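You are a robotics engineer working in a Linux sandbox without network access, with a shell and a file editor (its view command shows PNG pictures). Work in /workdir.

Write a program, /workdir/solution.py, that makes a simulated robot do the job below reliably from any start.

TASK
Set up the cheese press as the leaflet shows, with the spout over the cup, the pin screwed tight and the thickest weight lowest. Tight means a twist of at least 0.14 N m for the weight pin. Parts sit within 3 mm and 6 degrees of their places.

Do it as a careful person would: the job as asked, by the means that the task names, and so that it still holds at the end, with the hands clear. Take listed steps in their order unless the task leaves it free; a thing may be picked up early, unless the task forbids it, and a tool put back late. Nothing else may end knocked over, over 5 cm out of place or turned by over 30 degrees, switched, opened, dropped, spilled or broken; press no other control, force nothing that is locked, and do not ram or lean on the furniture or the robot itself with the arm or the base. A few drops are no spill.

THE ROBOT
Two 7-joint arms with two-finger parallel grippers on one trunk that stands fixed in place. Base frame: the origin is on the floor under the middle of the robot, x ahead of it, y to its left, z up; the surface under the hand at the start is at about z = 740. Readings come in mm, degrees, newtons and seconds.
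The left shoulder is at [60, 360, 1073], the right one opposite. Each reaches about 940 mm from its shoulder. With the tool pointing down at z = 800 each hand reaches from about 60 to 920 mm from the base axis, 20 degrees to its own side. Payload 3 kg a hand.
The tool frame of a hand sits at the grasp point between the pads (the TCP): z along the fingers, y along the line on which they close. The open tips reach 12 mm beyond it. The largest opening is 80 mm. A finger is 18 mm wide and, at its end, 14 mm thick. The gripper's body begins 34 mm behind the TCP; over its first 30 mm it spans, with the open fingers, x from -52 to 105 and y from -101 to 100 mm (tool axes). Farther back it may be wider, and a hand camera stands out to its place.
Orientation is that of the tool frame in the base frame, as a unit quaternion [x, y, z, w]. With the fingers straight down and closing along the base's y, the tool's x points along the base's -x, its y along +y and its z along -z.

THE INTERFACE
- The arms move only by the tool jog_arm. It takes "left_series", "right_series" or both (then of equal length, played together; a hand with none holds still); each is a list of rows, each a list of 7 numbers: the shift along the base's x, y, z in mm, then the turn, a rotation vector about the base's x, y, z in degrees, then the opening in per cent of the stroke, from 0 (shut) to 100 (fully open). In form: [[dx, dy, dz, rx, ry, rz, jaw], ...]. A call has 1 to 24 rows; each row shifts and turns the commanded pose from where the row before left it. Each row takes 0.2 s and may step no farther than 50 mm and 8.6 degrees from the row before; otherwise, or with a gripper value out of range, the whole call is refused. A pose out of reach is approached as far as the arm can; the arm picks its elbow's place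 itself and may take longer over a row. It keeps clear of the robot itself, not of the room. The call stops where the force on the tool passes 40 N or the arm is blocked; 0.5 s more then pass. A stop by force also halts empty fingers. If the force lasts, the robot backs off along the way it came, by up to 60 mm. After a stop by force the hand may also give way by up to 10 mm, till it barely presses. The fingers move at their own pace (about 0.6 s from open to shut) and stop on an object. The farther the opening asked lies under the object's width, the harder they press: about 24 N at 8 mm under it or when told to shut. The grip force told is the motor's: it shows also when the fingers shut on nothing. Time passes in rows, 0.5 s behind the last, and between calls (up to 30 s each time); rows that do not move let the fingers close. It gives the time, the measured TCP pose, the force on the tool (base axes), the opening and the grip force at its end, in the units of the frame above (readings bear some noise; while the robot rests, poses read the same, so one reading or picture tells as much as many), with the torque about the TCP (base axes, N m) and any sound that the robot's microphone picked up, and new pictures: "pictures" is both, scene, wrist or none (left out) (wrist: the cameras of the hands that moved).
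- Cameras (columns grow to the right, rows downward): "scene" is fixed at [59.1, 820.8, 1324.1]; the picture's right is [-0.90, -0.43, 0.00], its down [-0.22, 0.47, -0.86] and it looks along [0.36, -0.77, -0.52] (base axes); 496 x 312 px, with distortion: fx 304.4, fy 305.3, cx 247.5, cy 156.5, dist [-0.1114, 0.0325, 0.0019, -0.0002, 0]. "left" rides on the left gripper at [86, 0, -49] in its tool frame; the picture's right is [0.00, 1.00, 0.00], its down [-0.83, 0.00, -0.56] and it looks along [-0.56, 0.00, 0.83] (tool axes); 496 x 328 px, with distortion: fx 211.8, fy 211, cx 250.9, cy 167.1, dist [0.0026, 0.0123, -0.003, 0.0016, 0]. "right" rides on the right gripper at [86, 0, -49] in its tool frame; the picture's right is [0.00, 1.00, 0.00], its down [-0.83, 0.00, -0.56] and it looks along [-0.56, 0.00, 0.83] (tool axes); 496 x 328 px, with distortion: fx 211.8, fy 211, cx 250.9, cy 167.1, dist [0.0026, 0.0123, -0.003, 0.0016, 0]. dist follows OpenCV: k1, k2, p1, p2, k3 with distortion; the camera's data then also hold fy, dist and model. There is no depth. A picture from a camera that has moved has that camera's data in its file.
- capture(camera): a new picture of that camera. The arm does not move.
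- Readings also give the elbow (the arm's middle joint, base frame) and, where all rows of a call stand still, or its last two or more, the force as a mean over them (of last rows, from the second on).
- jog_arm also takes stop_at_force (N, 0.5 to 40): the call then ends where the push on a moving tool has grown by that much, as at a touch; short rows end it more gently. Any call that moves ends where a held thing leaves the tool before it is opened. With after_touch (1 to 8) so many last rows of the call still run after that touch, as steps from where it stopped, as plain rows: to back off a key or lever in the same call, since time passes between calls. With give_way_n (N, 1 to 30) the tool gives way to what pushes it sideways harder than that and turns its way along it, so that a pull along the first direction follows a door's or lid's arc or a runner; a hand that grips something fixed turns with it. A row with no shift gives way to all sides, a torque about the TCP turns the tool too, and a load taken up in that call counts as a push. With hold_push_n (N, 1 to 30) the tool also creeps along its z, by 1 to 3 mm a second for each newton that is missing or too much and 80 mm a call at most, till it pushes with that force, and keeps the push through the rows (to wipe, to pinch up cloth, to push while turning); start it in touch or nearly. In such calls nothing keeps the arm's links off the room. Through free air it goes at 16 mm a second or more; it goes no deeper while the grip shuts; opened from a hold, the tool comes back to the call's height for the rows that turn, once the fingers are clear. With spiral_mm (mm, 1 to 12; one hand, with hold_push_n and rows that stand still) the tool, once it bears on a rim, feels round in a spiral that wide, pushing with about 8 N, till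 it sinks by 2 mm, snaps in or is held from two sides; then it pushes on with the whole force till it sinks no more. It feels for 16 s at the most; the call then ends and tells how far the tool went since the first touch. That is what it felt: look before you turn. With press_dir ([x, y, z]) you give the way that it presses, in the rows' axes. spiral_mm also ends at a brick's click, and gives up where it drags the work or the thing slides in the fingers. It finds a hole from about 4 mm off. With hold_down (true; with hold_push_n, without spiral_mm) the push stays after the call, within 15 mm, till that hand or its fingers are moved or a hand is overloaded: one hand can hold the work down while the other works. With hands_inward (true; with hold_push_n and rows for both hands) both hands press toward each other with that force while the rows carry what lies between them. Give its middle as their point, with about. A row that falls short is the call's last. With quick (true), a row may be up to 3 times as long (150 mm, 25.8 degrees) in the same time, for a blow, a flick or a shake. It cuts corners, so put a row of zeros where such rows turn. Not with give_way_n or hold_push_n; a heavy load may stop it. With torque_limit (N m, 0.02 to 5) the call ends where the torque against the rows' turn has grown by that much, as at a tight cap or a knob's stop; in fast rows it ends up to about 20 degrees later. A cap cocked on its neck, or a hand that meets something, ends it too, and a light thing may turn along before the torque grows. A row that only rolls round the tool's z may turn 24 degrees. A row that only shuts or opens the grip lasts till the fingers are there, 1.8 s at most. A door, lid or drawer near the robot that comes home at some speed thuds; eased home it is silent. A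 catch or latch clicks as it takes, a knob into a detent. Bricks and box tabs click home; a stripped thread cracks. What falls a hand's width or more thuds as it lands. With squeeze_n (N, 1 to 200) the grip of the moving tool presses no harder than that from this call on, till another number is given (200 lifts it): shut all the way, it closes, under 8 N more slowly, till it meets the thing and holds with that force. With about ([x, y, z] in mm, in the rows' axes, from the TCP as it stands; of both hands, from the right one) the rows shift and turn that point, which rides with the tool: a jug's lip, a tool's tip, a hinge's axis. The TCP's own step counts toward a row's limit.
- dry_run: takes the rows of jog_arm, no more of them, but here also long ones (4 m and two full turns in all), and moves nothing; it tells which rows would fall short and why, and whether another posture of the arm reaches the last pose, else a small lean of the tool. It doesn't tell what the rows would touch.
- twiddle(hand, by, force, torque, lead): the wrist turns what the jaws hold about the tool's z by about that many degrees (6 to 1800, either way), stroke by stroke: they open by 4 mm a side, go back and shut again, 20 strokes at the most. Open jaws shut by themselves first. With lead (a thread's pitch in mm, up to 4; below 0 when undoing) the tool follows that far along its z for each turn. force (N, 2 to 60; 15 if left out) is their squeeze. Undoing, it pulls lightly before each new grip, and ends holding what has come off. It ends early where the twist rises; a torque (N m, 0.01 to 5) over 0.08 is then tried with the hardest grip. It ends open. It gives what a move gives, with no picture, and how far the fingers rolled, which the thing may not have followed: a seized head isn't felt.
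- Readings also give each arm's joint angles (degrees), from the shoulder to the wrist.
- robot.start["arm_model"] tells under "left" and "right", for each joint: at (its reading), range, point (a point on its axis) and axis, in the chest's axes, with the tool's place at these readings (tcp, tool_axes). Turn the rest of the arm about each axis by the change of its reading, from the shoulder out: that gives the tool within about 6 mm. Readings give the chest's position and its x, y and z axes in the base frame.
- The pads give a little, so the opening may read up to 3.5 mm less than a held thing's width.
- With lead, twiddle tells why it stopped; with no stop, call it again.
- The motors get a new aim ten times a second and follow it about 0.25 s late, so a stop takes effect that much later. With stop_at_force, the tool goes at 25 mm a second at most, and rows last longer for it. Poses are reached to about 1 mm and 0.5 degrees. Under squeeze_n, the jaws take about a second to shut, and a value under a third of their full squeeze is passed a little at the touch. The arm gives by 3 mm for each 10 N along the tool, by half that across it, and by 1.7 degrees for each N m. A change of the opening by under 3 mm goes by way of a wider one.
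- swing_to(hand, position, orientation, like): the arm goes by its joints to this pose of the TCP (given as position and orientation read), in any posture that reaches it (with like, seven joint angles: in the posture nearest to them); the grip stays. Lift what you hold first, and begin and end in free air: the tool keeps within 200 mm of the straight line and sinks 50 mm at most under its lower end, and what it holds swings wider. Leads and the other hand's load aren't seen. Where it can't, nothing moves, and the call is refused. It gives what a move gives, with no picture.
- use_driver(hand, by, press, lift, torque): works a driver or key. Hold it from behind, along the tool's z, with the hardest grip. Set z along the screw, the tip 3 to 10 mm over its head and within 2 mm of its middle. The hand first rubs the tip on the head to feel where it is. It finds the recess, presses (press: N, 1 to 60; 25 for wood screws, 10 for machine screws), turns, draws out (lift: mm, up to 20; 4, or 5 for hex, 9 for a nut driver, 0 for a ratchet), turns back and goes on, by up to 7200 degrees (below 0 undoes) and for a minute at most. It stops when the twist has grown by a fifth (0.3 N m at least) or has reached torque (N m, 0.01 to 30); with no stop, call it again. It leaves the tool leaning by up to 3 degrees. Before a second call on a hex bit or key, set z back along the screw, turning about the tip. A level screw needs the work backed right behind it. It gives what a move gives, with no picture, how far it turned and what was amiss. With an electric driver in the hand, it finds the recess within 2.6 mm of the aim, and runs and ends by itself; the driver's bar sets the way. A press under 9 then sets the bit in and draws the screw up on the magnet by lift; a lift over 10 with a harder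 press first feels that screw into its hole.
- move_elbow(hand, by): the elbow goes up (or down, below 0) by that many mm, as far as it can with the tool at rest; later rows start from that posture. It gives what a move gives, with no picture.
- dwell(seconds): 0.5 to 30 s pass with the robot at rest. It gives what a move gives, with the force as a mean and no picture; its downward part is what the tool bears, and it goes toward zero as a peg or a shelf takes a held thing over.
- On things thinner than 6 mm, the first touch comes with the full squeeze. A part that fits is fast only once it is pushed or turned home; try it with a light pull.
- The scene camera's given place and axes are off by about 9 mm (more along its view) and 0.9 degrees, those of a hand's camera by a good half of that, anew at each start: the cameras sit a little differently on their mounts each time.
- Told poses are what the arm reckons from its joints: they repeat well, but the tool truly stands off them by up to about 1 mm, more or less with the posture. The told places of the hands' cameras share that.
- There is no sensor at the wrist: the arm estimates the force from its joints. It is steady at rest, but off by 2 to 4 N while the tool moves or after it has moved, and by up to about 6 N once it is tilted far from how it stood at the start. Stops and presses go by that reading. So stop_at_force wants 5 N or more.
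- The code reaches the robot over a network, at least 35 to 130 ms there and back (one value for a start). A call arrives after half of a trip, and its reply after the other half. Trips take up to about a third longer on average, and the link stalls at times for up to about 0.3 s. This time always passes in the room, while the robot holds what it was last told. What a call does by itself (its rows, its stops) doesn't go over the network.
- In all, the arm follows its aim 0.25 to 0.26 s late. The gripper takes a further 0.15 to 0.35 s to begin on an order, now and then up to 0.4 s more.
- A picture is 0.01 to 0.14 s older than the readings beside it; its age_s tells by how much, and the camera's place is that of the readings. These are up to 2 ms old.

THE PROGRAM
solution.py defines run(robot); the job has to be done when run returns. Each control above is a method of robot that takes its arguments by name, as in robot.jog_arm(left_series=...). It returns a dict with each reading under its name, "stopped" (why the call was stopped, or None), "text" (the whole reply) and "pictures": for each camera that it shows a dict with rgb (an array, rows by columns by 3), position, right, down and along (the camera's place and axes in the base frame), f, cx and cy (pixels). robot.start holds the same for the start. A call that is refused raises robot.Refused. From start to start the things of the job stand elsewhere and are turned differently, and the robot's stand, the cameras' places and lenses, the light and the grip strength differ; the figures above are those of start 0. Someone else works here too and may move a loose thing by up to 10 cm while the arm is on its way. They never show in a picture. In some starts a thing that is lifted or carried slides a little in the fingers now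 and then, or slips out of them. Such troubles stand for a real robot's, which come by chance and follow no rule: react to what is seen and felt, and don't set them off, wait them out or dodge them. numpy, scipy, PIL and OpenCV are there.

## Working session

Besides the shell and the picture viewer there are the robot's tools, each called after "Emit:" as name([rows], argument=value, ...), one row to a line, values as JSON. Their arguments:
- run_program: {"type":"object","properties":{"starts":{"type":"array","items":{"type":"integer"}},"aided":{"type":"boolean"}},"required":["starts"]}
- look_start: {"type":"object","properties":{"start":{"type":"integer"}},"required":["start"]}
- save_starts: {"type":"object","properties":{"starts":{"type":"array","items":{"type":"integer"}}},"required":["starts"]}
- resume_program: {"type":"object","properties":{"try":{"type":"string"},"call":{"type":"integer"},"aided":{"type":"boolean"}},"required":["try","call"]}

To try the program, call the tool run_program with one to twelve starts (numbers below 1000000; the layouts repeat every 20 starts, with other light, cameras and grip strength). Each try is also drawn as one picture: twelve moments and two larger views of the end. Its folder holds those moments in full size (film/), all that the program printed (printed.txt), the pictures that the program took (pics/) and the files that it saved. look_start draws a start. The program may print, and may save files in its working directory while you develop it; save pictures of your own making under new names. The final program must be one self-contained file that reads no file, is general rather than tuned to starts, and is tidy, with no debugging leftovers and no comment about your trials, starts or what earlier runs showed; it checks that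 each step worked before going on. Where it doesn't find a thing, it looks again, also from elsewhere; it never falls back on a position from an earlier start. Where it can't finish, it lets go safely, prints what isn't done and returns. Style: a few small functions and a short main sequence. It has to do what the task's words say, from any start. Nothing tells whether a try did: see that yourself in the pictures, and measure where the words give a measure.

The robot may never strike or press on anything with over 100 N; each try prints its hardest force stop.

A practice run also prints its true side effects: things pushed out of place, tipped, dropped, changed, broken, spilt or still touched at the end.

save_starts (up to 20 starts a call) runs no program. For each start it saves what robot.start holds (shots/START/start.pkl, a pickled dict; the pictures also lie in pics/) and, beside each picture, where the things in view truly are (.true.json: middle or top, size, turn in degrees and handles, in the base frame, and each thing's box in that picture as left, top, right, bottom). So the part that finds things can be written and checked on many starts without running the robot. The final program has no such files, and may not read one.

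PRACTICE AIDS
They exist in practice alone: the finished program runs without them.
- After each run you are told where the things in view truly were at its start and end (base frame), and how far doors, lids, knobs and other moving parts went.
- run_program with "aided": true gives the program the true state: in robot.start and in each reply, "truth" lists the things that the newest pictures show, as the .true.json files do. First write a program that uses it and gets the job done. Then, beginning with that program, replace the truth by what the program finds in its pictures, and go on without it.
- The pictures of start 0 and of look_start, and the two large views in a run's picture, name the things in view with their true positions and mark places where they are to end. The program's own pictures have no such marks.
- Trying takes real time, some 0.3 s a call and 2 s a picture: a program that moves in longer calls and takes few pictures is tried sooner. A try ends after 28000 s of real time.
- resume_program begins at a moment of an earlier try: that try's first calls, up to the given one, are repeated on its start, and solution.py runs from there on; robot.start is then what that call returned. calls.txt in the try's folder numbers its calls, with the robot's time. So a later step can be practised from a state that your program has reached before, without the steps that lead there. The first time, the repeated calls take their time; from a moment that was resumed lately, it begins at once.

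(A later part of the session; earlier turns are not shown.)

View /workdir/pics/v1.png

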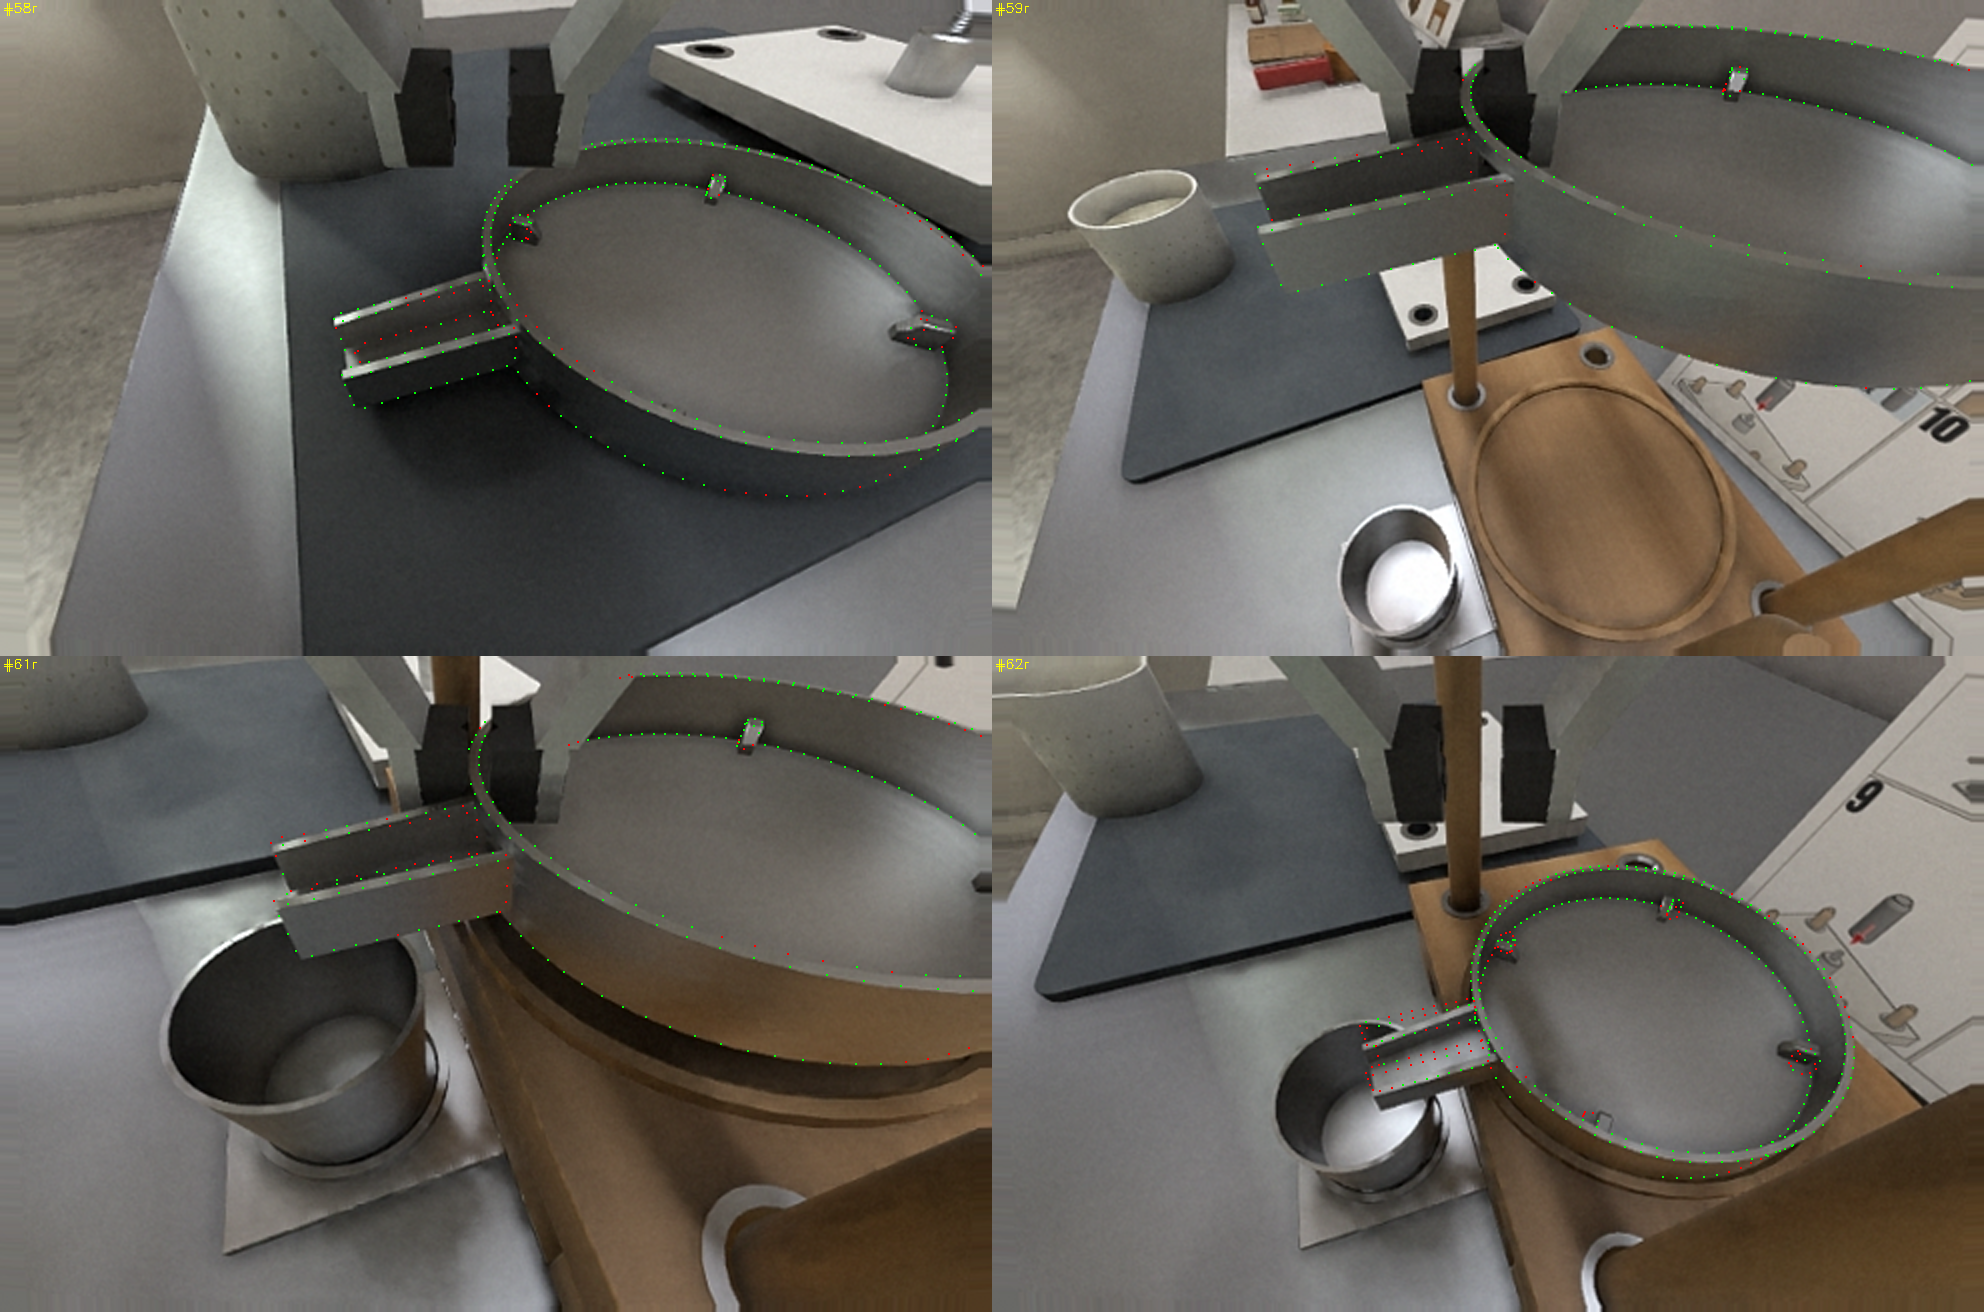

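```bash
cd /workdir && wc -l src/* dev/* && cat dev/build.sh && cat src/a_geometry.py src/b_parts.py
```

```text
   166 src/a_geometry.py
   110 src/b_parts.py
   253 src/c_vision.py
   193 src/d_arm.py
   117 src/e_plan.py
   198 src/f_bench.py
   195 src/g_job.py
    28 dev/base0.py
    38 dev/base1.py
     3 dev/build.sh
    17 dev/collect.py
    80 dev/hooks.py
    36 dev/lib.py
    21 dev/m1.py
    25 dev/m2.py
    38 dev/m3.py
    62 dev/meas.py
   130 dev/old_arm.py
    13 dev/replay.py
    18 dev/sheet.py
     8 dev/shots.py
    12 dev/t1.py
    34 dev/t2.py
    12 dev/t3.py
     9 dev/t4.py
    24 dev/t5.py
    12 dev/t6.py
    26 dev/t7.py
    11 dev/t_ik.py
    21 dev/t_plan.py
    20 dev/truthkit.py
    36 dev/tune.py
  1966 total
#!/bin/sh
# usage: build.sh [extra files]
cd /workdir && cat src/[a-z]_*.py "$@" > solution.py && python3 -m py_compile solution.py && wc -l solution.py
"""Sets up the cheese press in the order of its leaflet.

Lengths are in mm and angles in degrees; a pose is a 4 x 4 matrix. The wrist cameras find the
parts by matching their shapes to edges. Grips and paths are chosen against the same shapes.
"""
import copy
import functools
import typing

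import cv2
import numpy as np
from scipy.spatial.transform import Rotation

DOWN = np.diag([-1., 1., -1., 1.])      # the tool with its fingers straight down
TABLE = 740.
AREA = (190, 1000, -760, 700)           # where on the table things may stand


class Trouble(Exception):
    """A step went wrong."""


# ---------------------------------------------------------------- geometry

def shift(x=0., y=0., z=0.):
    pose = np.eye(4)
    pose[:3, 3] = x, y, z
    return pose


def turn(x=0., y=0., z=0.):
    pose = np.eye(4)
    pose[:3, :3] = Rotation.from_rotvec([x, y, z], degrees=True).as_matrix()
    return pose


def nudge(step):
    """The pose for three shifts and a rotation vector."""
    return shift(*step[:3]) @ turn(*step[3:])


def rotvec(pose):
    return Rotation.from_matrix(pose[..., :3, :3]).as_rotvec(degrees=True)


inverse = np.linalg.inv


def length(vectors):
    return np.linalg.norm(vectors, axis=-1)


def unit(vectors):
    return vectors / (length(vectors)[..., None] + 1e-9)


def moved(pose, points):
    """Points (..., n, 3) carried by poses (..., 4, 4)."""
    return points @ np.swapaxes(pose[..., :3, :3], -1, -2) + pose[..., None, :3, 3]


def apart(pose, other):
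    return length((pose - other)[..., :3, 3])


def angle_between(pose, other):
    return length(rotvec(pose @ inverse(other)))


def raised(poses, heights):
    return poses + np.multiply.outer(heights, shift(z=1) - np.eye(4))


def wrapped(angle, period=360.):
    return (angle + period / 2) % period - period / 2


def heading(pose):
    """The turn about the vertical, told by the pose's y axis."""
    return np.degrees(np.arctan2(-pose[..., 0, 1], pose[..., 1, 1]))


def tilt(pose):
    return np.degrees(np.arccos(np.clip(pose[..., 2, 2], -1, 1)))


def levelled(pose):
    return shift(*pose[:3, 3]) @ turn(z=heading(pose))


def revolved(*profile, x=0., y=0.):
    """The faces swept by a line of (radius, height) points, given from the foot up the outside."""
    radius, z = np.array(profile, float).T[:, :, None]
    angles = np.linspace(0, 2 * np.pi, 4 * int(4.5 + radius.max() / 8) + 1)
    grid = np.stack([x + radius * np.cos(angles), y + radius * np.sin(angles), z + 0 * angles], -1)
    return np.stack([grid[:-1, :-1], grid[:-1, 1:], grid[1:, 1:], grid[1:, :-1]], 2).reshape(-1, 4, 3)


def solid(low, high):
    """The faces between a bottom and a top, each of four corners counterclockwise."""
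    sides = [[low[i - 1], low[i], high[i], high[i - 1]] for i in range(4)]
    return np.array([low[::-1], high, *sides], float)


def rectangle(x0, x1, y0, y1, z):
    return [(x0, y0, z), (x1, y0, z), (x1, y1, z), (x0, y1, z)]


def block(x0, x1, y0, y1, z0, z1):
    return solid(rectangle(x0, x1, y0, y1, z0), rectangle(x0, x1, y0, y1, z1))


def copies(faces, *angles):
    return np.vstack([moved(turn(z=angle), faces) for angle in angles])


def thinned(points, step):
    """About one of the points for each cube of that size."""
    return points[np.unique(np.round(points / step), axis=0, return_index=True)[1]]


class Shape:
    """Flat faces, with points all over them and short pieces of their edges."""

    def __init__(self, *solids):
        self.faces = faces = np.vstack(solids)
        self.normals = unit(np.cross(faces[:, 2] - faces[:, 0], faces[:, 3] - faces[:, 1]))
        sides, points = {}, []
        for face, normal in zip(faces, self.normals):
            ends = np.roll(face, -1, 0)
            for a, b in zip(face, ends):
                if length(a - b) > .01:
                    sides.setdefault(tuple(np.round(a + b + .001, 1)), [a, b]).append(normal)
            across, along = (length(ends - face).reshape(2, 2).max(0) / 2.5).astype(int) + 2
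            points.append(np.linspace(np.linspace(face[0], face[1], across),
                                      np.linspace(face[3], face[2], across), along).reshape(-1, 3))
        self.skin = np.vstack(points)
        self.sparse = thinned(self.skin, 5)
        pieces = []
        for a, b, *normals in sides.values():
            count = int(length(b - a) / 4) + 1
            sharp = len(normals) == 1 or normals[0] @ normals[1] < .85
            pieces += [[a + (i + .5) / count * (b - a), (b - a) / count, normals[0], normals[-1], [sharp] * 3]
                       for i in range(count)]
        self.pieces = np.array(pieces)
        self.middle = (self.skin.min(0) + self.skin.max(0)) / 2
        self.radius = length(self.skin - self.middle).max()

    def hides(self, eye, points):
        """Which of the points lie behind the shape, seen from the eye."""
        front = np.einsum('fi,fi->f', self.normals, eye - self.faces[:, 0]) > 0
        corners, normals, rays = self.faces[front] - eye, self.normals[front], points - eye
        hit = rays @ normals.T < np.einsum('fi,fi->f', normals, corners[:, 0]) - .6
        for i in range(4):
            hit &= rays @ np.cross(corners[:, i - 1], corners[:, i]).T <= 1e-6
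        return hit.any(1)

    def outline(self, eye):
        """The middles and spans of the edge pieces that show from the eye."""
        middles, spans = self.pieces[:, 0], self.pieces[:, 1]
        facing = (np.einsum('eki,ei->ek', self.pieces[:, 2:4], eye - middles) > 0).sum(1)
        shown = np.flatnonzero((facing == 1) | (facing == 2) & (self.pieces[:, 4, 0] > 0))
        shown = shown[~self.hides(eye, middles[shown])]
        return middles[shown], spans[shown]


# ---------------------------------------------------------------- the things on the table

SOCKETS = [(x, y) for x in (45, -45) for y in (75, -75)]
CUP_RING = -103.5
BOARD = 8.
PIN_TOP = 58.


class Thing:
    """A thing with its shape (origin in the middle of its foot) and, once it is found, its pose.

    period: the turn about its own axis after which it looks the same, 0 if it is round.
    pinch: the radius and the height at which the fingers take it, its width there and their opening.
    """

    def __init__(self, name, shape, colour='plain', period=0, pinch=None, topples=False):
        self.name, self.shape, self.colour, self.period = name, shape, colour, period
        self.pinch, self.topples = pinch, topples
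        self.pose = None
        self.sure = False       # whether it is known to be at that pose


def base():
    shape = Shape(block(-68, 68, -95, 95, 28, 50), block(-65, 65, -92, 92, 0, 28),
                  revolved((65.2, 50), (65.2, 54), (61.3, 54), (61.3, 50)),
                  *[revolved((11.8, 50.7), (8, 50.7), x=x, y=y) for x, y in SOCKETS],
                  block(-136.5, -68, -33, 33, 0, 3.5),
                  revolved((27, 3.5), (27, 7), (24.4, 7), (24.4, 3.5), x=CUP_RING))
    return Thing('base', shape, 'wood', period=360)


def leaflet():
    return Thing('leaflet', Shape(solid(rectangle(0, 193, -210, 210, 0), rectangle(135, 137, -210, 210, 265))),
                 period=360)


def board():
    return Thing('board', Shape(block(-170, 170, -165, 165, 0, BOARD)), period=360)


def tray():
    shape = Shape(revolved((0, 0), (60, 0), (60, 19.7), (57.8, 19.7), (57.8, 3.5), (0, 3.5)),
                  block(-93, -59, -7.5, 7.5, 3.5, 6), block(-96, -59, 7.5, 9.5, 3.5, 14.5),
                  block(-96, -59, -9.5, -7.5, 3.5, 14.5), copies(block(49, 56, -2, 2, 3.5, 10), 45, 135, 225, 315))
    return Thing('tray', shape, period=360, pinch=(58.8, 17, 2.5, 12))


def plate():
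    shape = Shape(block(-64, 64, -95, 95, 0, 14), revolved((12, 14), (12, 33), (3.5, 33), (3.5, 46), (0, 46)),
                  *[revolved((12, 14), (7.3, 13.5), x=x, y=y) for x, y in SOCKETS])
    return Thing('plate', shape, period=180, pinch=(0, 28, 24, 42))


def round_part(name, colour, profile, pinch, topples=False):
    return Thing(name, Shape(revolved(*profile)), colour, pinch=pinch, topples=topples)


def weight(name, colour, height):
    profile = [(13, 0), (29, 0), (29, height), (13.3, height), (13, 0)]
    return round_part(name + ' weight', colour, profile, (0, height + 2, 58, 80))


class Kit:
    """All the things of the job."""

    def __init__(self):
        self.base, self.leaflet, self.tray, self.plate = base(), leaflet(), tray(), plate()
        self.boards = [board(), board()]
        self.holders = [Thing('holder', Shape(revolved((11, 0), (11, 20), (7.3, 20)))) for _ in SOCKETS]
        self.cup = round_part('cup', 'plain', [(0, 0), (23.8, 0), (26.7, 42), (25.4, 42), (22.4, 1.5), (0, 1.5)],
                              (0, 33, 52, 72), topples=True)
        self.posts = [round_part('post', 'wood', [(0, 0), (6.8, 0), (6.8, 165.5), (4, 172), (0, 172)],
                                 (0, 157, 14, 32), topples=True) for _ in SOCKETS]
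        self.mould = round_part('mould', 'plain', [(0, 0), (46, 0), (46, 80), (43.2, 80), (43.2, 54), (0, 54)],
                                (44.6, 73, 4, 20))
        self.follower = round_part('follower', 'green', [(0, 0), (42, 0), (42, 10), (11.5, 10), (11.5, 33), (10.6, 34),
                                                         (0, 34)], (0, 26, 23, 40))
        self.pusher = round_part('pusher', 'wood', [(0, 0), (23, 0), (23, 38.5), (21.2, 40), (0, 40)],
                                 (0, 32, 46, 64), topples=True)
        self.pin = round_part('pin', 'plain', [(0, 0), (12, 0), (12, 52), (9.2, PIN_TOP), (0, PIN_TOP)],
                              (0, 42, 24, 42), topples=True)
        self.weights = [weight('thick', 'red', 30), weight('medium', 'blue', 18), weight('thin', 'yellow', 12)]
        self.things = [self.base, self.leaflet, *self.boards, self.plate, self.mould, self.tray, self.follower,
                       *self.weights, *self.posts, *self.holders, self.pusher, self.cup, self.pin]

    def known(self, *but):
        return [thing for thing in self.things if thing.pose is not None and thing not in but]


def fingers(gap):
    """The faces of both fingers in the tool frame."""
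    inner = gap / 2
    shank = solid(rectangle(-10, 10, inner + 10, inner + 28, -34), rectangle(-9, 9, inner + 1, inner + 17, -9))
    return copies(np.vstack([block(-9, 9, inner, inner + 14, -9, 12), shank]), 0, 180)


@functools.cache
def finger_points(opening):
    return thinned(Shape(fingers(opening)).skin, 3)


def hand_points():
    """Points on the hand behind the fingers: body, side block, camera, its stalk, the wrist and its lug."""
    shape = Shape(block(-22, 22, -102, 102, -64, -34), block(-30, 30, -103, 103, -110, -64),
                  block(-52, -22, -16, 16, -83, -45), block(78, 111, -14, 14, -84, -50),
                  block(30, 80, -5, 5, -100, -72), revolved((44, -160), (44, -110)),
                  block(-38, 38, -90, -20, -150, -110))
    return np.vstack([thinned(shape.skin, 9), shape.pieces[:, 0]])
```

```bash
cd /workdir && cat src/c_vision.py src/d_arm.py
```

```text
# ---------------------------------------------------------------- seeing

FOUND = .45             # the share of an outline that has to lie on edges
HUES = {'red': (-18, 12), 'wood': (17, 41), 'yellow': (41, 64), 'green': (95, 170), 'blue': (200, 240)}


class View:
    """A picture of a wrist camera, straightened, with its gradients and colours."""

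    def __init__(self, arm, picture):
        self.arm, self.tool, self.gap = arm, arm.pose, arm.gap
        self.told = shift(*picture['position'])
        self.told[:3, :3] = np.transpose([picture['right'], picture['down'], picture['along']])
        self.lens = np.array([[picture['f'], 0, picture['cx']], [0, picture['fy'], picture['cy']], [0, 0, 1]])
        self.size = picture['rgb'].shape[1::-1]
        maps = cv2.initUndistortRectifyMap(self.lens, np.array(picture['dist']), None, self.lens, self.size, cv2.CV_32FC1)
        self.image = cv2.remap(picture['rgb'].astype('f4'), *maps, cv2.INTER_CUBIC, borderMode=cv2.BORDER_REPLICATE)
        smooth = cv2.GaussianBlur(self.image, (0, 0), .6)
        self.du, self.dv = cv2.Scharr(smooth, -1, 1, 0, scale=1 / 32), cv2.Scharr(smooth, -1, 0, 1, scale=1 / 32)
        self.grain = np.percentile(np.sqrt((self.du ** 2 + self.dv ** 2).sum(2)), 35) + .2
        self.mask_fingers()

    def mask_fingers(self):
        self.frame = np.pad(np.ones((self.size[1] - 8, self.size[0] - 8), 'u1'), 4)
        self.open = self.frame.copy()
        self.mask(fingers(self.gap), self.tool)

    def from_tool(self):
        """The same picture in the tool frame, where a load stands still from one picture to the next."""
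        view = copy.copy(self)
        view.told, view.open = inverse(self.tool) @ self.told, self.frame
        return view

    def mask(self, faces, pose):
        """Takes what these faces cover out of the picture's open part."""
        free = np.ones_like(self.open)
        for face in self.project(faces, pose):
            cv2.fillConvexPoly(free, np.round(face).astype('i4'), 0)
        self.open &= cv2.erode(free, np.ones((7, 7)))

    @property
    def pose(self):
        return self.told @ self.arm.mount

    def project(self, points, pose=np.eye(4)):
        """The pixels of points that are given in the frame of that pose."""
        local = moved(inverse(self.pose) @ pose, points) @ self.lens.T
        return local[..., :2] / np.maximum(local[..., 2:], 1)

    def cells(self, pixels):
        """Row and column for each pixel; those outside the picture land on its border."""
        index = np.clip(pixels + .5, 0, np.array(self.size) - 1).astype('i4')
        return index[..., 1], index[..., 0]

    def coloured(self, colour):
        """Where the picture has this colour."""
        grey = np.median(self.image / (self.image.mean(2, keepdims=True) + 1), (0, 1))
        hue, saturation, _ = cv2.split(cv2.cvtColor(cv2.blur(self.image, (3, 3)) / grey.astype('f4'), cv2.COLOR_RGB2HSV))
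        if colour == 'plain':
            return saturation < .3
        low, high = HUES[colour]
        return (saturation > .22) & ((hue - low) % 360 < high - low)

    def edge_field(self, blur):
        """The way that edges run near each pixel, as a complex number of twice their angle."""
        squares = ((self.dv - 1j * self.du) ** 2).sum(2)
        squares /= np.abs(squares) + (3 * self.grain) ** 2
        real, imaginary, weight = (cv2.GaussianBlur(part, (0, 0), blur) for part in (squares.real, squares.imag, np.abs(squares)))
        return (real + 1j * imaginary) / (weight + .3 / blur)

    def outline(self, thing, pose, others=()):
        """The edge pieces of a thing that this picture should show."""
        eye = self.pose[None, :3, 3]
        middles, spans = thing.shape.outline(moved(inverse(pose), eye)[0])
        shown = self.open[self.cells(self.project(middles, pose))] > 0
        for other in others:
            back = inverse(other.pose)
            shown[shown] = ~other.shape.hides(moved(back, eye)[0], moved(back @ pose, middles[shown]))
        return middles[shown], spans[shown]

    def edges_near(self, middles, spans, pose, reach):
        """For edge pieces: the nearest edges in the picture, their normals, their length, and whether there are any."""
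        pixels = self.project(middles, pose)
        along = self.project(middles + spans, pose) - pixels
        normal = unit(along)[:, ::-1] * [1, -1]
        offsets = np.arange(-reach - .5, reach + .51, .5)
        spots = pixels[:, None] + offsets[:, None] * normal[:, None]
        du, dv = (sum(cv2.remap(part, (spots + side * unit(along)[:, None]).astype('f4'), None, cv2.INTER_CUBIC)
                      for side in (-1.2, 0, 1.2)) / 3 for part in (self.du, self.dv))
        u, v = normal.T[:, :, None, None]
        across, lengthwise = length(u * du + v * dv), length(v * du - u * dv)
        before, here, after = across[:, :-2], across[:, 1:-1], across[:, 2:]
        peaks = (here >= before) & (here > after) & (here > 1.8 * self.grain) & (here > 1.7 * lengthwise[:, 1:-1])
        worth = peaks * np.sqrt(here) * np.exp(-(offsets[1:-1] / reach) ** 2)
        exact = offsets[1:-1] + .25 * np.clip((after - before) / (2 * here - before - after + 1e-6), -1, 1)
        offset = (worth * exact).sum(1) / (worth.sum(1) + 1e-9)
        return pixels + offset[:, None] * normal, normal, length(along), peaks.any(1)


def fit(thing, pose, views, slack, others=(), pivot=None, reaches=(8, 6, 4, 3, 2, 1.5, 1.5, 1.5), calibrate=False):
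    """Moves the pose (and, to calibrate, the camera on its mount) till the outline lies on the pictures' edges.

    slack says how far the pose may be off, along and about the pivot's axes.
    """
    arm, mount = views[0].arm, views[0].arm.mount
    if pivot is None:
        pivot = pose @ shift(*thing.shape.middle)
    stiffness = 1 / np.array([*slack, 5, 5, 8, .5, .5, .5][:12 if calibrate else 6]) ** 2
    state = np.zeros(len(stiffness))

    def posed(state):
        if calibrate:
            arm.mount = mount @ nudge(state[6:])
        return pivot @ nudge(state[:6]) @ inverse(pivot) @ pose

    def misses(state):
        trial = posed(state)
        return np.concatenate([((view.project(middles, trial) - pixels) * normals).sum(1)
                               for view, middles, pixels, normals, *_ in found])

    for number, reach in enumerate(reaches):
        now = posed(state)
        if number % 3 == 0:
            outlines = [(view, *view.outline(thing, now, others)) for view in views]
        found = [(view, middles, *view.edges_near(middles, spans, now, reach))
                 for view, middles, spans in outlines if len(middles)]
        if not found:
            break
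        weights = np.concatenate([sizes * there / np.sqrt(sizes.sum()) for *_, sizes, there in found]) * (10 if calibrate else 3)
        miss = misses(state)
        slopes = np.stack([misses(state + .01 * step) - miss for step in np.eye(len(state))], 1) / .01
        change = np.zeros(len(state))
        for scale in reach / np.array([.7, 1, 1.5, 2]):
            weighed = slopes.T * weights / (1 + ((miss + slopes @ change) / scale) ** 2) ** 2
            change = -np.linalg.solve(weighed @ slopes + np.diag(stiffness), weighed @ miss + stiffness * state)
        state += change
    return posed(state)


def agreement(thing, pose, views, others=()):
    """The share of the outline that lies on edges in the pictures, and the outline's length in pixels."""
    matched, total = 0., 0.
    for view in views:
        middles, spans = view.outline(thing, pose, others)
        if len(middles):
            *_, sizes, there = view.edges_near(middles, spans, pose, 1)
            matched, total = matched + sizes @ there, total + sizes.sum()
    return matched / (total + 20), total


def settle(thing, pose, views, others, slack=6):
    """Fits a thing that rests on something. A lean of a few degrees is taken only on good evidence."""
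    spin = 6 if thing.period else .01
    if thing.name in ('board', 'leaflet'):
        return fit(thing, pose, views, [slack, slack, .1, .01, .01, spin], others)
    pose = fit(thing, pose, views, [slack, slack, slack / 2, 6, 6, spin], others)
    if tilt(pose) < min(4, 170 / thing.shape.radius):
        pose = fit(thing, levelled(pose), views, [3, 3, 1.5, .2, .2, spin], others, reaches=(3, 2, 1.5))
    return pose


def refit_grasp(part, grasp, views):
    """The pose in the tool frame of a part that may have slid or swung, and the pictures that still hold for it."""
    hand = Thing('fingers', Shape(fingers(views[-1].gap - 1)))
    hand.pose = np.eye(4)
    slack = 3, 1.5, 4, 1.5, 6, 3 if part.period or part.pinch[0] else .01

    def trial(start, views):
        pose = fit(part, start, views, slack, [hand], pivot=hand.pose)
        return agreement(part, pose, views[-1:], [hand])[0], pose

    best, found = trial(grasp, views)
    for slide, swing in (0, 0), (7, 0), (0, 10), (0, -10), (-7, 0), (14, 0), (7, 20), (7, -20):
        share, pose = trial(turn(y=swing) @ grasp @ shift(z=-slide), views[-1:])
        if share > best + .08:
            best, found, views = share, pose, views[-1:]
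        if best > .8:
            break
    return (found, views) if best > FOUND else (grasp, [])


@functools.cache
def template(shape, direction):
    """A few edge pieces and face points of a shape as they show from afar in one direction."""
    toward = unit(np.array(direction))
    eye = shape.middle + 400 * toward
    middles, spans = shape.outline(eye)
    reached = np.cumsum(length(np.cross(spans, toward)))
    chosen = np.searchsorted(reached, (np.arange(36) + .5) / 36 * reached[-1])
    points = np.random.default_rng(0).permutation(shape.sparse)[:150]
    return np.stack([middles[chosen], spans[chosen], np.resize(points[~shape.hides(eye, points)], (36, 3))])


def likeness(thing, attitude, places, view, field, colour):
    """For a thing in one attitude at many places: how much of it is in view, and how well edges and colour match."""
    camera = inverse(view.pose)
    towards = np.round(2.6 * unit((view.pose[:3, 3] - places) @ attitude[:3, :3]))
    _, first, which = np.unique(towards @ [64, 8, 1], return_index=True, return_inverse=True)
    patterns = np.array([template(thing.shape, tuple(towards[i])) for i in first])
    middles, spans, points = (patterns @ (view.lens @ (camera @ attitude)[:3, :3]).T).astype('f4').swapaxes(0, 1)
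    origins = (moved(camera, places) @ view.lens.T).astype('f4')[:, None]
    middles, spans, points = middles[which] + origins, spans[which], points[which, :12] + origins
    pixels = middles[..., :2] / np.maximum(middles[..., 2:], 1)
    along = np.ascontiguousarray(spans[..., :2] - pixels * spans[..., 2:]).view('c8')[..., 0]
    cells = view.cells(pixels)
    shown = view.open[cells]
    match = (field[cells] * along.conj() / (along + 1e-9)).real * shown
    cells = view.cells(points[..., :2] / np.maximum(points[..., 2:], 1))
    return shown.mean(1), match.mean(1), view.open[cells].mean(1), (colour[cells] * view.open[cells]).mean(1)


def end_for_end(thing, pose):
    return pose @ turn(y=180) @ shift(z=-2 * thing.shape.middle[2])


def attitudes(thing, step, lying):
    """The ways in which a thing may rest on a flat surface."""
    spins = np.arange(0, 360, np.degrees(step / thing.shape.radius))
    if lying:
        side = shift(z=thing.shape.skin[:, 0].max()) @ turn(y=90) @ shift(*-thing.shape.middle)
        return [turn(z=spin) @ side for spin in spins[spins < 180]]
    if not thing.pinch and thing.name != 'base':
        return [turn(z=spin) for spin in spins if abs(wrapped(spin)) < 25]
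    return [turn(z=spin) for spin in spins if spin <= thing.period]


def guesses(thing, views, free_places, lying):
    """The likeliest poses of a thing, each with its score, from a grid over the free places."""
    step = np.clip(np.ptp(thing.shape.skin[:, :2], axis=0).min() / 8, 6, 20)
    places = free_places(step)
    choices = attitudes(thing, step, lying)
    sums = np.zeros((4, len(choices), len(places)), 'f4')
    for view in views:
        field, colour = view.edge_field(step / 4), view.coloured(thing.colour)
        near = cv2.dilate(view.open * colour, np.ones((2 * int(step),) * 2))
        there = view.cells(view.project(places + [0, 0, thing.shape.middle[2]]))
        inside, hopeful = view.open[there] > 0, near[there] > 0
        if thing.shape.radius > 150:
            inside = hopeful = np.ones(len(places), bool)
        sums[::2, :, inside & ~hopeful] += 1
        for number, attitude in enumerate(choices):
            if hopeful.any():
                sums[:, number, hopeful] += likeness(thing, attitude, places[hopeful] + attitude[:3, 3], view, field, colour)
    scores = sums[1] / (sums[0] + .7) * sums[3] / (sums[2] + .1)
    found = []
    for _ in range(5):
        number, place = np.unravel_index(scores.argmax(), scores.shape)
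        found.append((shift(*places[place]) @ choices[number], scores[number, place]))
        alike = np.array([length(rotvec(choice @ choices[number].T)) < 25 for choice in choices])
        scores[np.ix_(alike, length(places - places[place]) < 25)] = -1
    return found


# ---------------------------------------------------------------- the arms

HAND = hand_points()
WRIST = np.array([(x, y, -np.sqrt(52 ** 2 - x * x) if x < 15 else .35 * x - 55)
                  for x in range(-50, 200, 10) for y in range(-120, 121, 10)])


class Arm:
    """One arm: its readings, its reach, its moves and its camera."""

    def __init__(self, robot, side):
        self.robot, self.side = robot, side
        self.sign = 1 if side == 'left' else -1
        model = robot.start['arm_model'][side]
        chest = np.array(robot.start['chest position'])
        self.home, self.limits = np.array(model['at']), np.array(model['range'])
        self.pivots, self.axes = np.array(model['point']) + chest, unit(np.array(model['axis']))
        self.home_tool = shift(*(model['tcp'] + chest))
        self.home_tool[:3, :3] = Rotation.from_matrix(np.transpose(model['tool_axes'])).as_matrix()
        self.shoulder = self.pivots[0]
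        self.mount = np.eye(4)          # the camera's true place on its mount
        self.opening = 80.
        self.load = None                # the thing held
        self.grasp = None               # its pose in the tool frame
        self.grasp_views = []           # the pictures that show this pose
        self.read(robot.start)

    def read(self, reply):
        self.pose = shift(*reply[self.side + '_position'])
        self.pose[:3, :3] = Rotation.from_quat(reply[self.side + '_orientation']).as_matrix()
        self.gap = reply[self.side + '_finger_gap']
        if self.load:
            self.load.pose = self.pose @ self.grasp
        return reply

    def chain(self, joints):
        """The joints' places and axes and the tool's poses for rows of joint angles."""
        pose = np.tile(np.eye(4), (len(joints), 1, 1))
        pivots, axes = [], []
        for pivot, axis, angles in zip(self.pivots, self.axes, (joints - self.home).T):
            pivots.append(moved(pose, pivot[None])[:, 0])
            axes.append(pose[:, :3, :3] @ axis)
            step = np.tile(np.eye(4), (len(joints), 1, 1))
            step[:, :3, :3] = Rotation.from_rotvec(angles[:, None] * axis, degrees=True).as_matrix()
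            step[:, :3, 3] = pivot - step[:, :3, :3] @ pivot
            pose = pose @ step
        return np.stack(pivots, 1), np.stack(axes, 1), pose @ self.home_tool

    def bearing(self, poses):
        """The direction and distance from the shoulder, and the tool's roll from that direction."""
        offset = poses[..., :2, 3] - self.shoulder[:2]
        direction = np.degrees(np.arctan2(offset[..., 1], offset[..., 0]))
        return direction, length(offset), wrapped(heading(poses) - direction + 45 * self.sign) - 45 * self.sign

    def reach(self, poses):
        """For tool poses, with the elbow up: the joints' degrees to spare, below 0 if out of reach."""
        direction, _, roll = self.bearing(poses)
        joints = np.tile([0., 25, 0, 105, 0, 55, 0], (len(poses), 1))
        joints[:, 0], joints[:, 6] = -self.sign * direction, self.sign * roll
        free = [0, 1, 3, 4, 5, 6]
        for _ in range(25):
            pivots, axes, tool = self.chain(joints)
            miss = np.hstack([(poses - tool)[:, :3, 3] / 300, np.radians(rotvec(poses @ inverse(tool)))])
            levers = np.cross(axes, tool[:, None, :3, 3] - pivots) / 300
            slopes = np.concatenate([levers, axes], 2)[:, free]
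            step = np.linalg.solve(slopes @ slopes.swapaxes(1, 2) + 1e-3 * np.eye(6), slopes @ miss[..., None])
            joints[:, free] += np.clip(np.degrees(step[..., 0]), -15, 15)
        low = np.maximum(self.limits[:, 0] + 8, [-180, -90, -180, 36, -100, -12, -360])
        high = np.minimum(self.limits[:, 1] - [8, 8, 8, 2, 8, 8, 12], [180, 90, 180, 180, 100, 180, 360])
        return np.where(np.abs(miss).max(1) < .005, np.minimum(joints - low, high - joints).min(1), -1)

    def bulk(self, poses):
        """For tool poses: points on the hand behind the fingers, and under the wrist and the forearm."""
        inward = unit((self.shoulder - poses[:, :3, 3]) * [1, 1, 0])
        across = np.cross([0, 0, 1], inward)
        axis = poses[:, :3, 2]
        wrist = poses[:, :3, 3] - 207 * axis + 88 * unit(np.cross(axis, across))
        frames = np.stack([inward, across, np.cross(inward, across)], 1)
        return np.hstack([moved(poses, HAND), wrist[:, None] + WRIST @ frames])

    def jog(self, rows, **options):
        """Plays rows of shifts and turns; tells why they were stopped, if they were."""
        rows = [[*map(float, row), self.opening / .8] for row in rows]
        for first in range(0, len(rows), 24):
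            reply = self.read(self.robot.jog_arm(**{self.side + '_series': rows[first:first + 24]}, **options))
            if reply['stopped']:
                return reply['stopped']
        return None

    def follow(self, *poses, pace=40., **options):
        """Moves through poses at so many mm a row."""
        rows, last = [], self.pose
        for pose in poses:
            step = np.r_[(pose - last)[:3, 3], rotvec(pose @ inverse(last))]
            count = int(max(length(step[:3]) / pace, length(step[3:]) / 8)) + 1
            rows += [step / count] * count
            last = pose
        return self.jog(rows, **options)

    def set_opening(self, opening):
        self.opening = opening
        self.jog([np.zeros(6)])

    def expect_free(self, stopped):
        """Makes sure after a move that the load is still held and that nothing was in the way."""
        if self.load and self.gap < max(1.2, self.load.pinch[2] - 6):
            lost, self.load = self.load, None
            lost.sure = False
            raise Trouble('it slipped out of the fingers')
        if stopped:
            raise Trouble('the arm was stopped: ' + stopped)

    def creep(self, goal):
        """Lines up with the goal and goes straight up or down to it, feeling for anything in the way."""
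        height = (self.pose - goal)[2, 3]
        for left in np.linspace(height, 0, int(abs(height) / 60) + 2)[int(height < 0):]:
            if self.follow(raised(goal, left), pace=5, stop_at_force=7):
                self.expect_free(None)
                self.expect_free(self.follow(raised(goal, left), pace=5, stop_at_force=7))
        self.expect_free(None)

    def take(self, part):
        """Shuts the fingers on a part and lifts it a little."""
        self.set_opening(0)
        if not max(1.2, part.pinch[2] - 6) < self.gap < part.pinch[2] + 4:
            self.set_opening(part.pinch[3])
            part.sure = False
            raise Trouble('the fingers missed it')
        self.load, self.grasp, self.grasp_views = part, inverse(self.pose) @ part.pose, []
        self.expect_free(self.follow(raised(self.pose, 30), pace=6))

    def insert(self, goal, entry):
        """Lowers the load until the tool is at the goal; where it meets a rim, it feels for the way in."""
        self.creep(raised(goal, entry + 4))
        for number in range(3):
            if number == 2 and entry > 5:
                self.jog([np.zeros(6)] * 3, hold_push_n=8, spiral_mm=4, press_dir=[0, 0, -1])
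                goal = raised(self.pose, (goal - self.pose)[2, 3])
            self.follow(raised(goal, -1.5), pace=3, stop_at_force=6)
            self.expect_free(None)
            if (self.pose - goal)[2, 3] < 2.5:
                return
        raise Trouble('it does not go in')

    def let_go(self, slide):
        part, self.load = self.load, None
        part.pose = raised(part.pose, -slide)
        self.set_opening(part.pinch[3])
        self.creep(raised(self.pose, 70))

    def held_points(self):
        """Points on the fingers and the load, in the tool frame."""
        if not self.load:
            return finger_points(round(max(self.opening, self.gap)))
        return np.vstack([finger_points(round(self.gap)), moved(self.grasp, self.load.shape.sparse)])

    def back_off(self, heights):
        """Goes straight up till the hand is over the things round it."""
        rise = heights.headroom(self, self.pose[None], self.held_points())[0]
        if rise > 0:
            self.follow(raised(self.pose, rise), pace=8)

    def look(self):
        """Takes a picture, and measures in it how the load sits in the fingers."""
        view = View(self, self.robot.capture(camera=self.side)['pictures'][self.side])
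        if self.load:
            self.grasp, self.grasp_views = refit_grasp(self.load, self.grasp, self.grasp_views[-2:] + [view.from_tool()])
            self.load.pose = self.pose @ self.grasp
            view.mask(self.load.shape.faces, self.load.pose)
        return view

    def route(self, goal, bend=0.):
        """Poses from here to the goal round the shoulder, drawn in toward it by bend on the way."""
        ends = np.array([self.pose, goal])
        direction, distance, roll = self.bearing(ends)
        lean = [turn(z=-heading(end)) @ shift(*-end[:3, 3]) @ end for end in ends]
        change = rotvec(lean[1] @ inverse(lean[0]))
        count = int(max((apart(*ends) + 2 * abs(bend)) / 25, np.ptp(direction + roll) / 6, length(change) / 5)) + 2
        parts = np.linspace(0, 1, count)
        table = np.linspace(*np.transpose([direction, distance, roll, ends[:, 2, 3]]), count)
        return np.array([shift(*self.shoulder[:2], z) @ turn(z=angle) @ shift(radius - bend * np.sin(np.pi * part))
                         @ turn(z=spin) @ turn(*part * change) @ lean[0]
                         for part, (angle, radius, spin, z) in zip(parts, table)])

    def vantage(self, point, roll, z):
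        """A tool pose at that height from which the camera sees the point, or None."""
        direction = self.bearing(shift(*point))[0]
        tools = np.array([turn(z=direction - self.sign * roll) @ turn(y=lean) @ DOWN for lean in (15, 30, 0, 45, -15)])
        eyes, sights = tools[:, :3, :3] @ [86, 0, -49], tools[:, :3, :3] @ [-.53, 0, .85]
        tools[:, :3, 3] = point - eyes + sights * (z + eyes[:, 2:] - point[2]) / sights[:, 2:]
        return next(iter(tools[self.reach(tools) > 8]), None)
```

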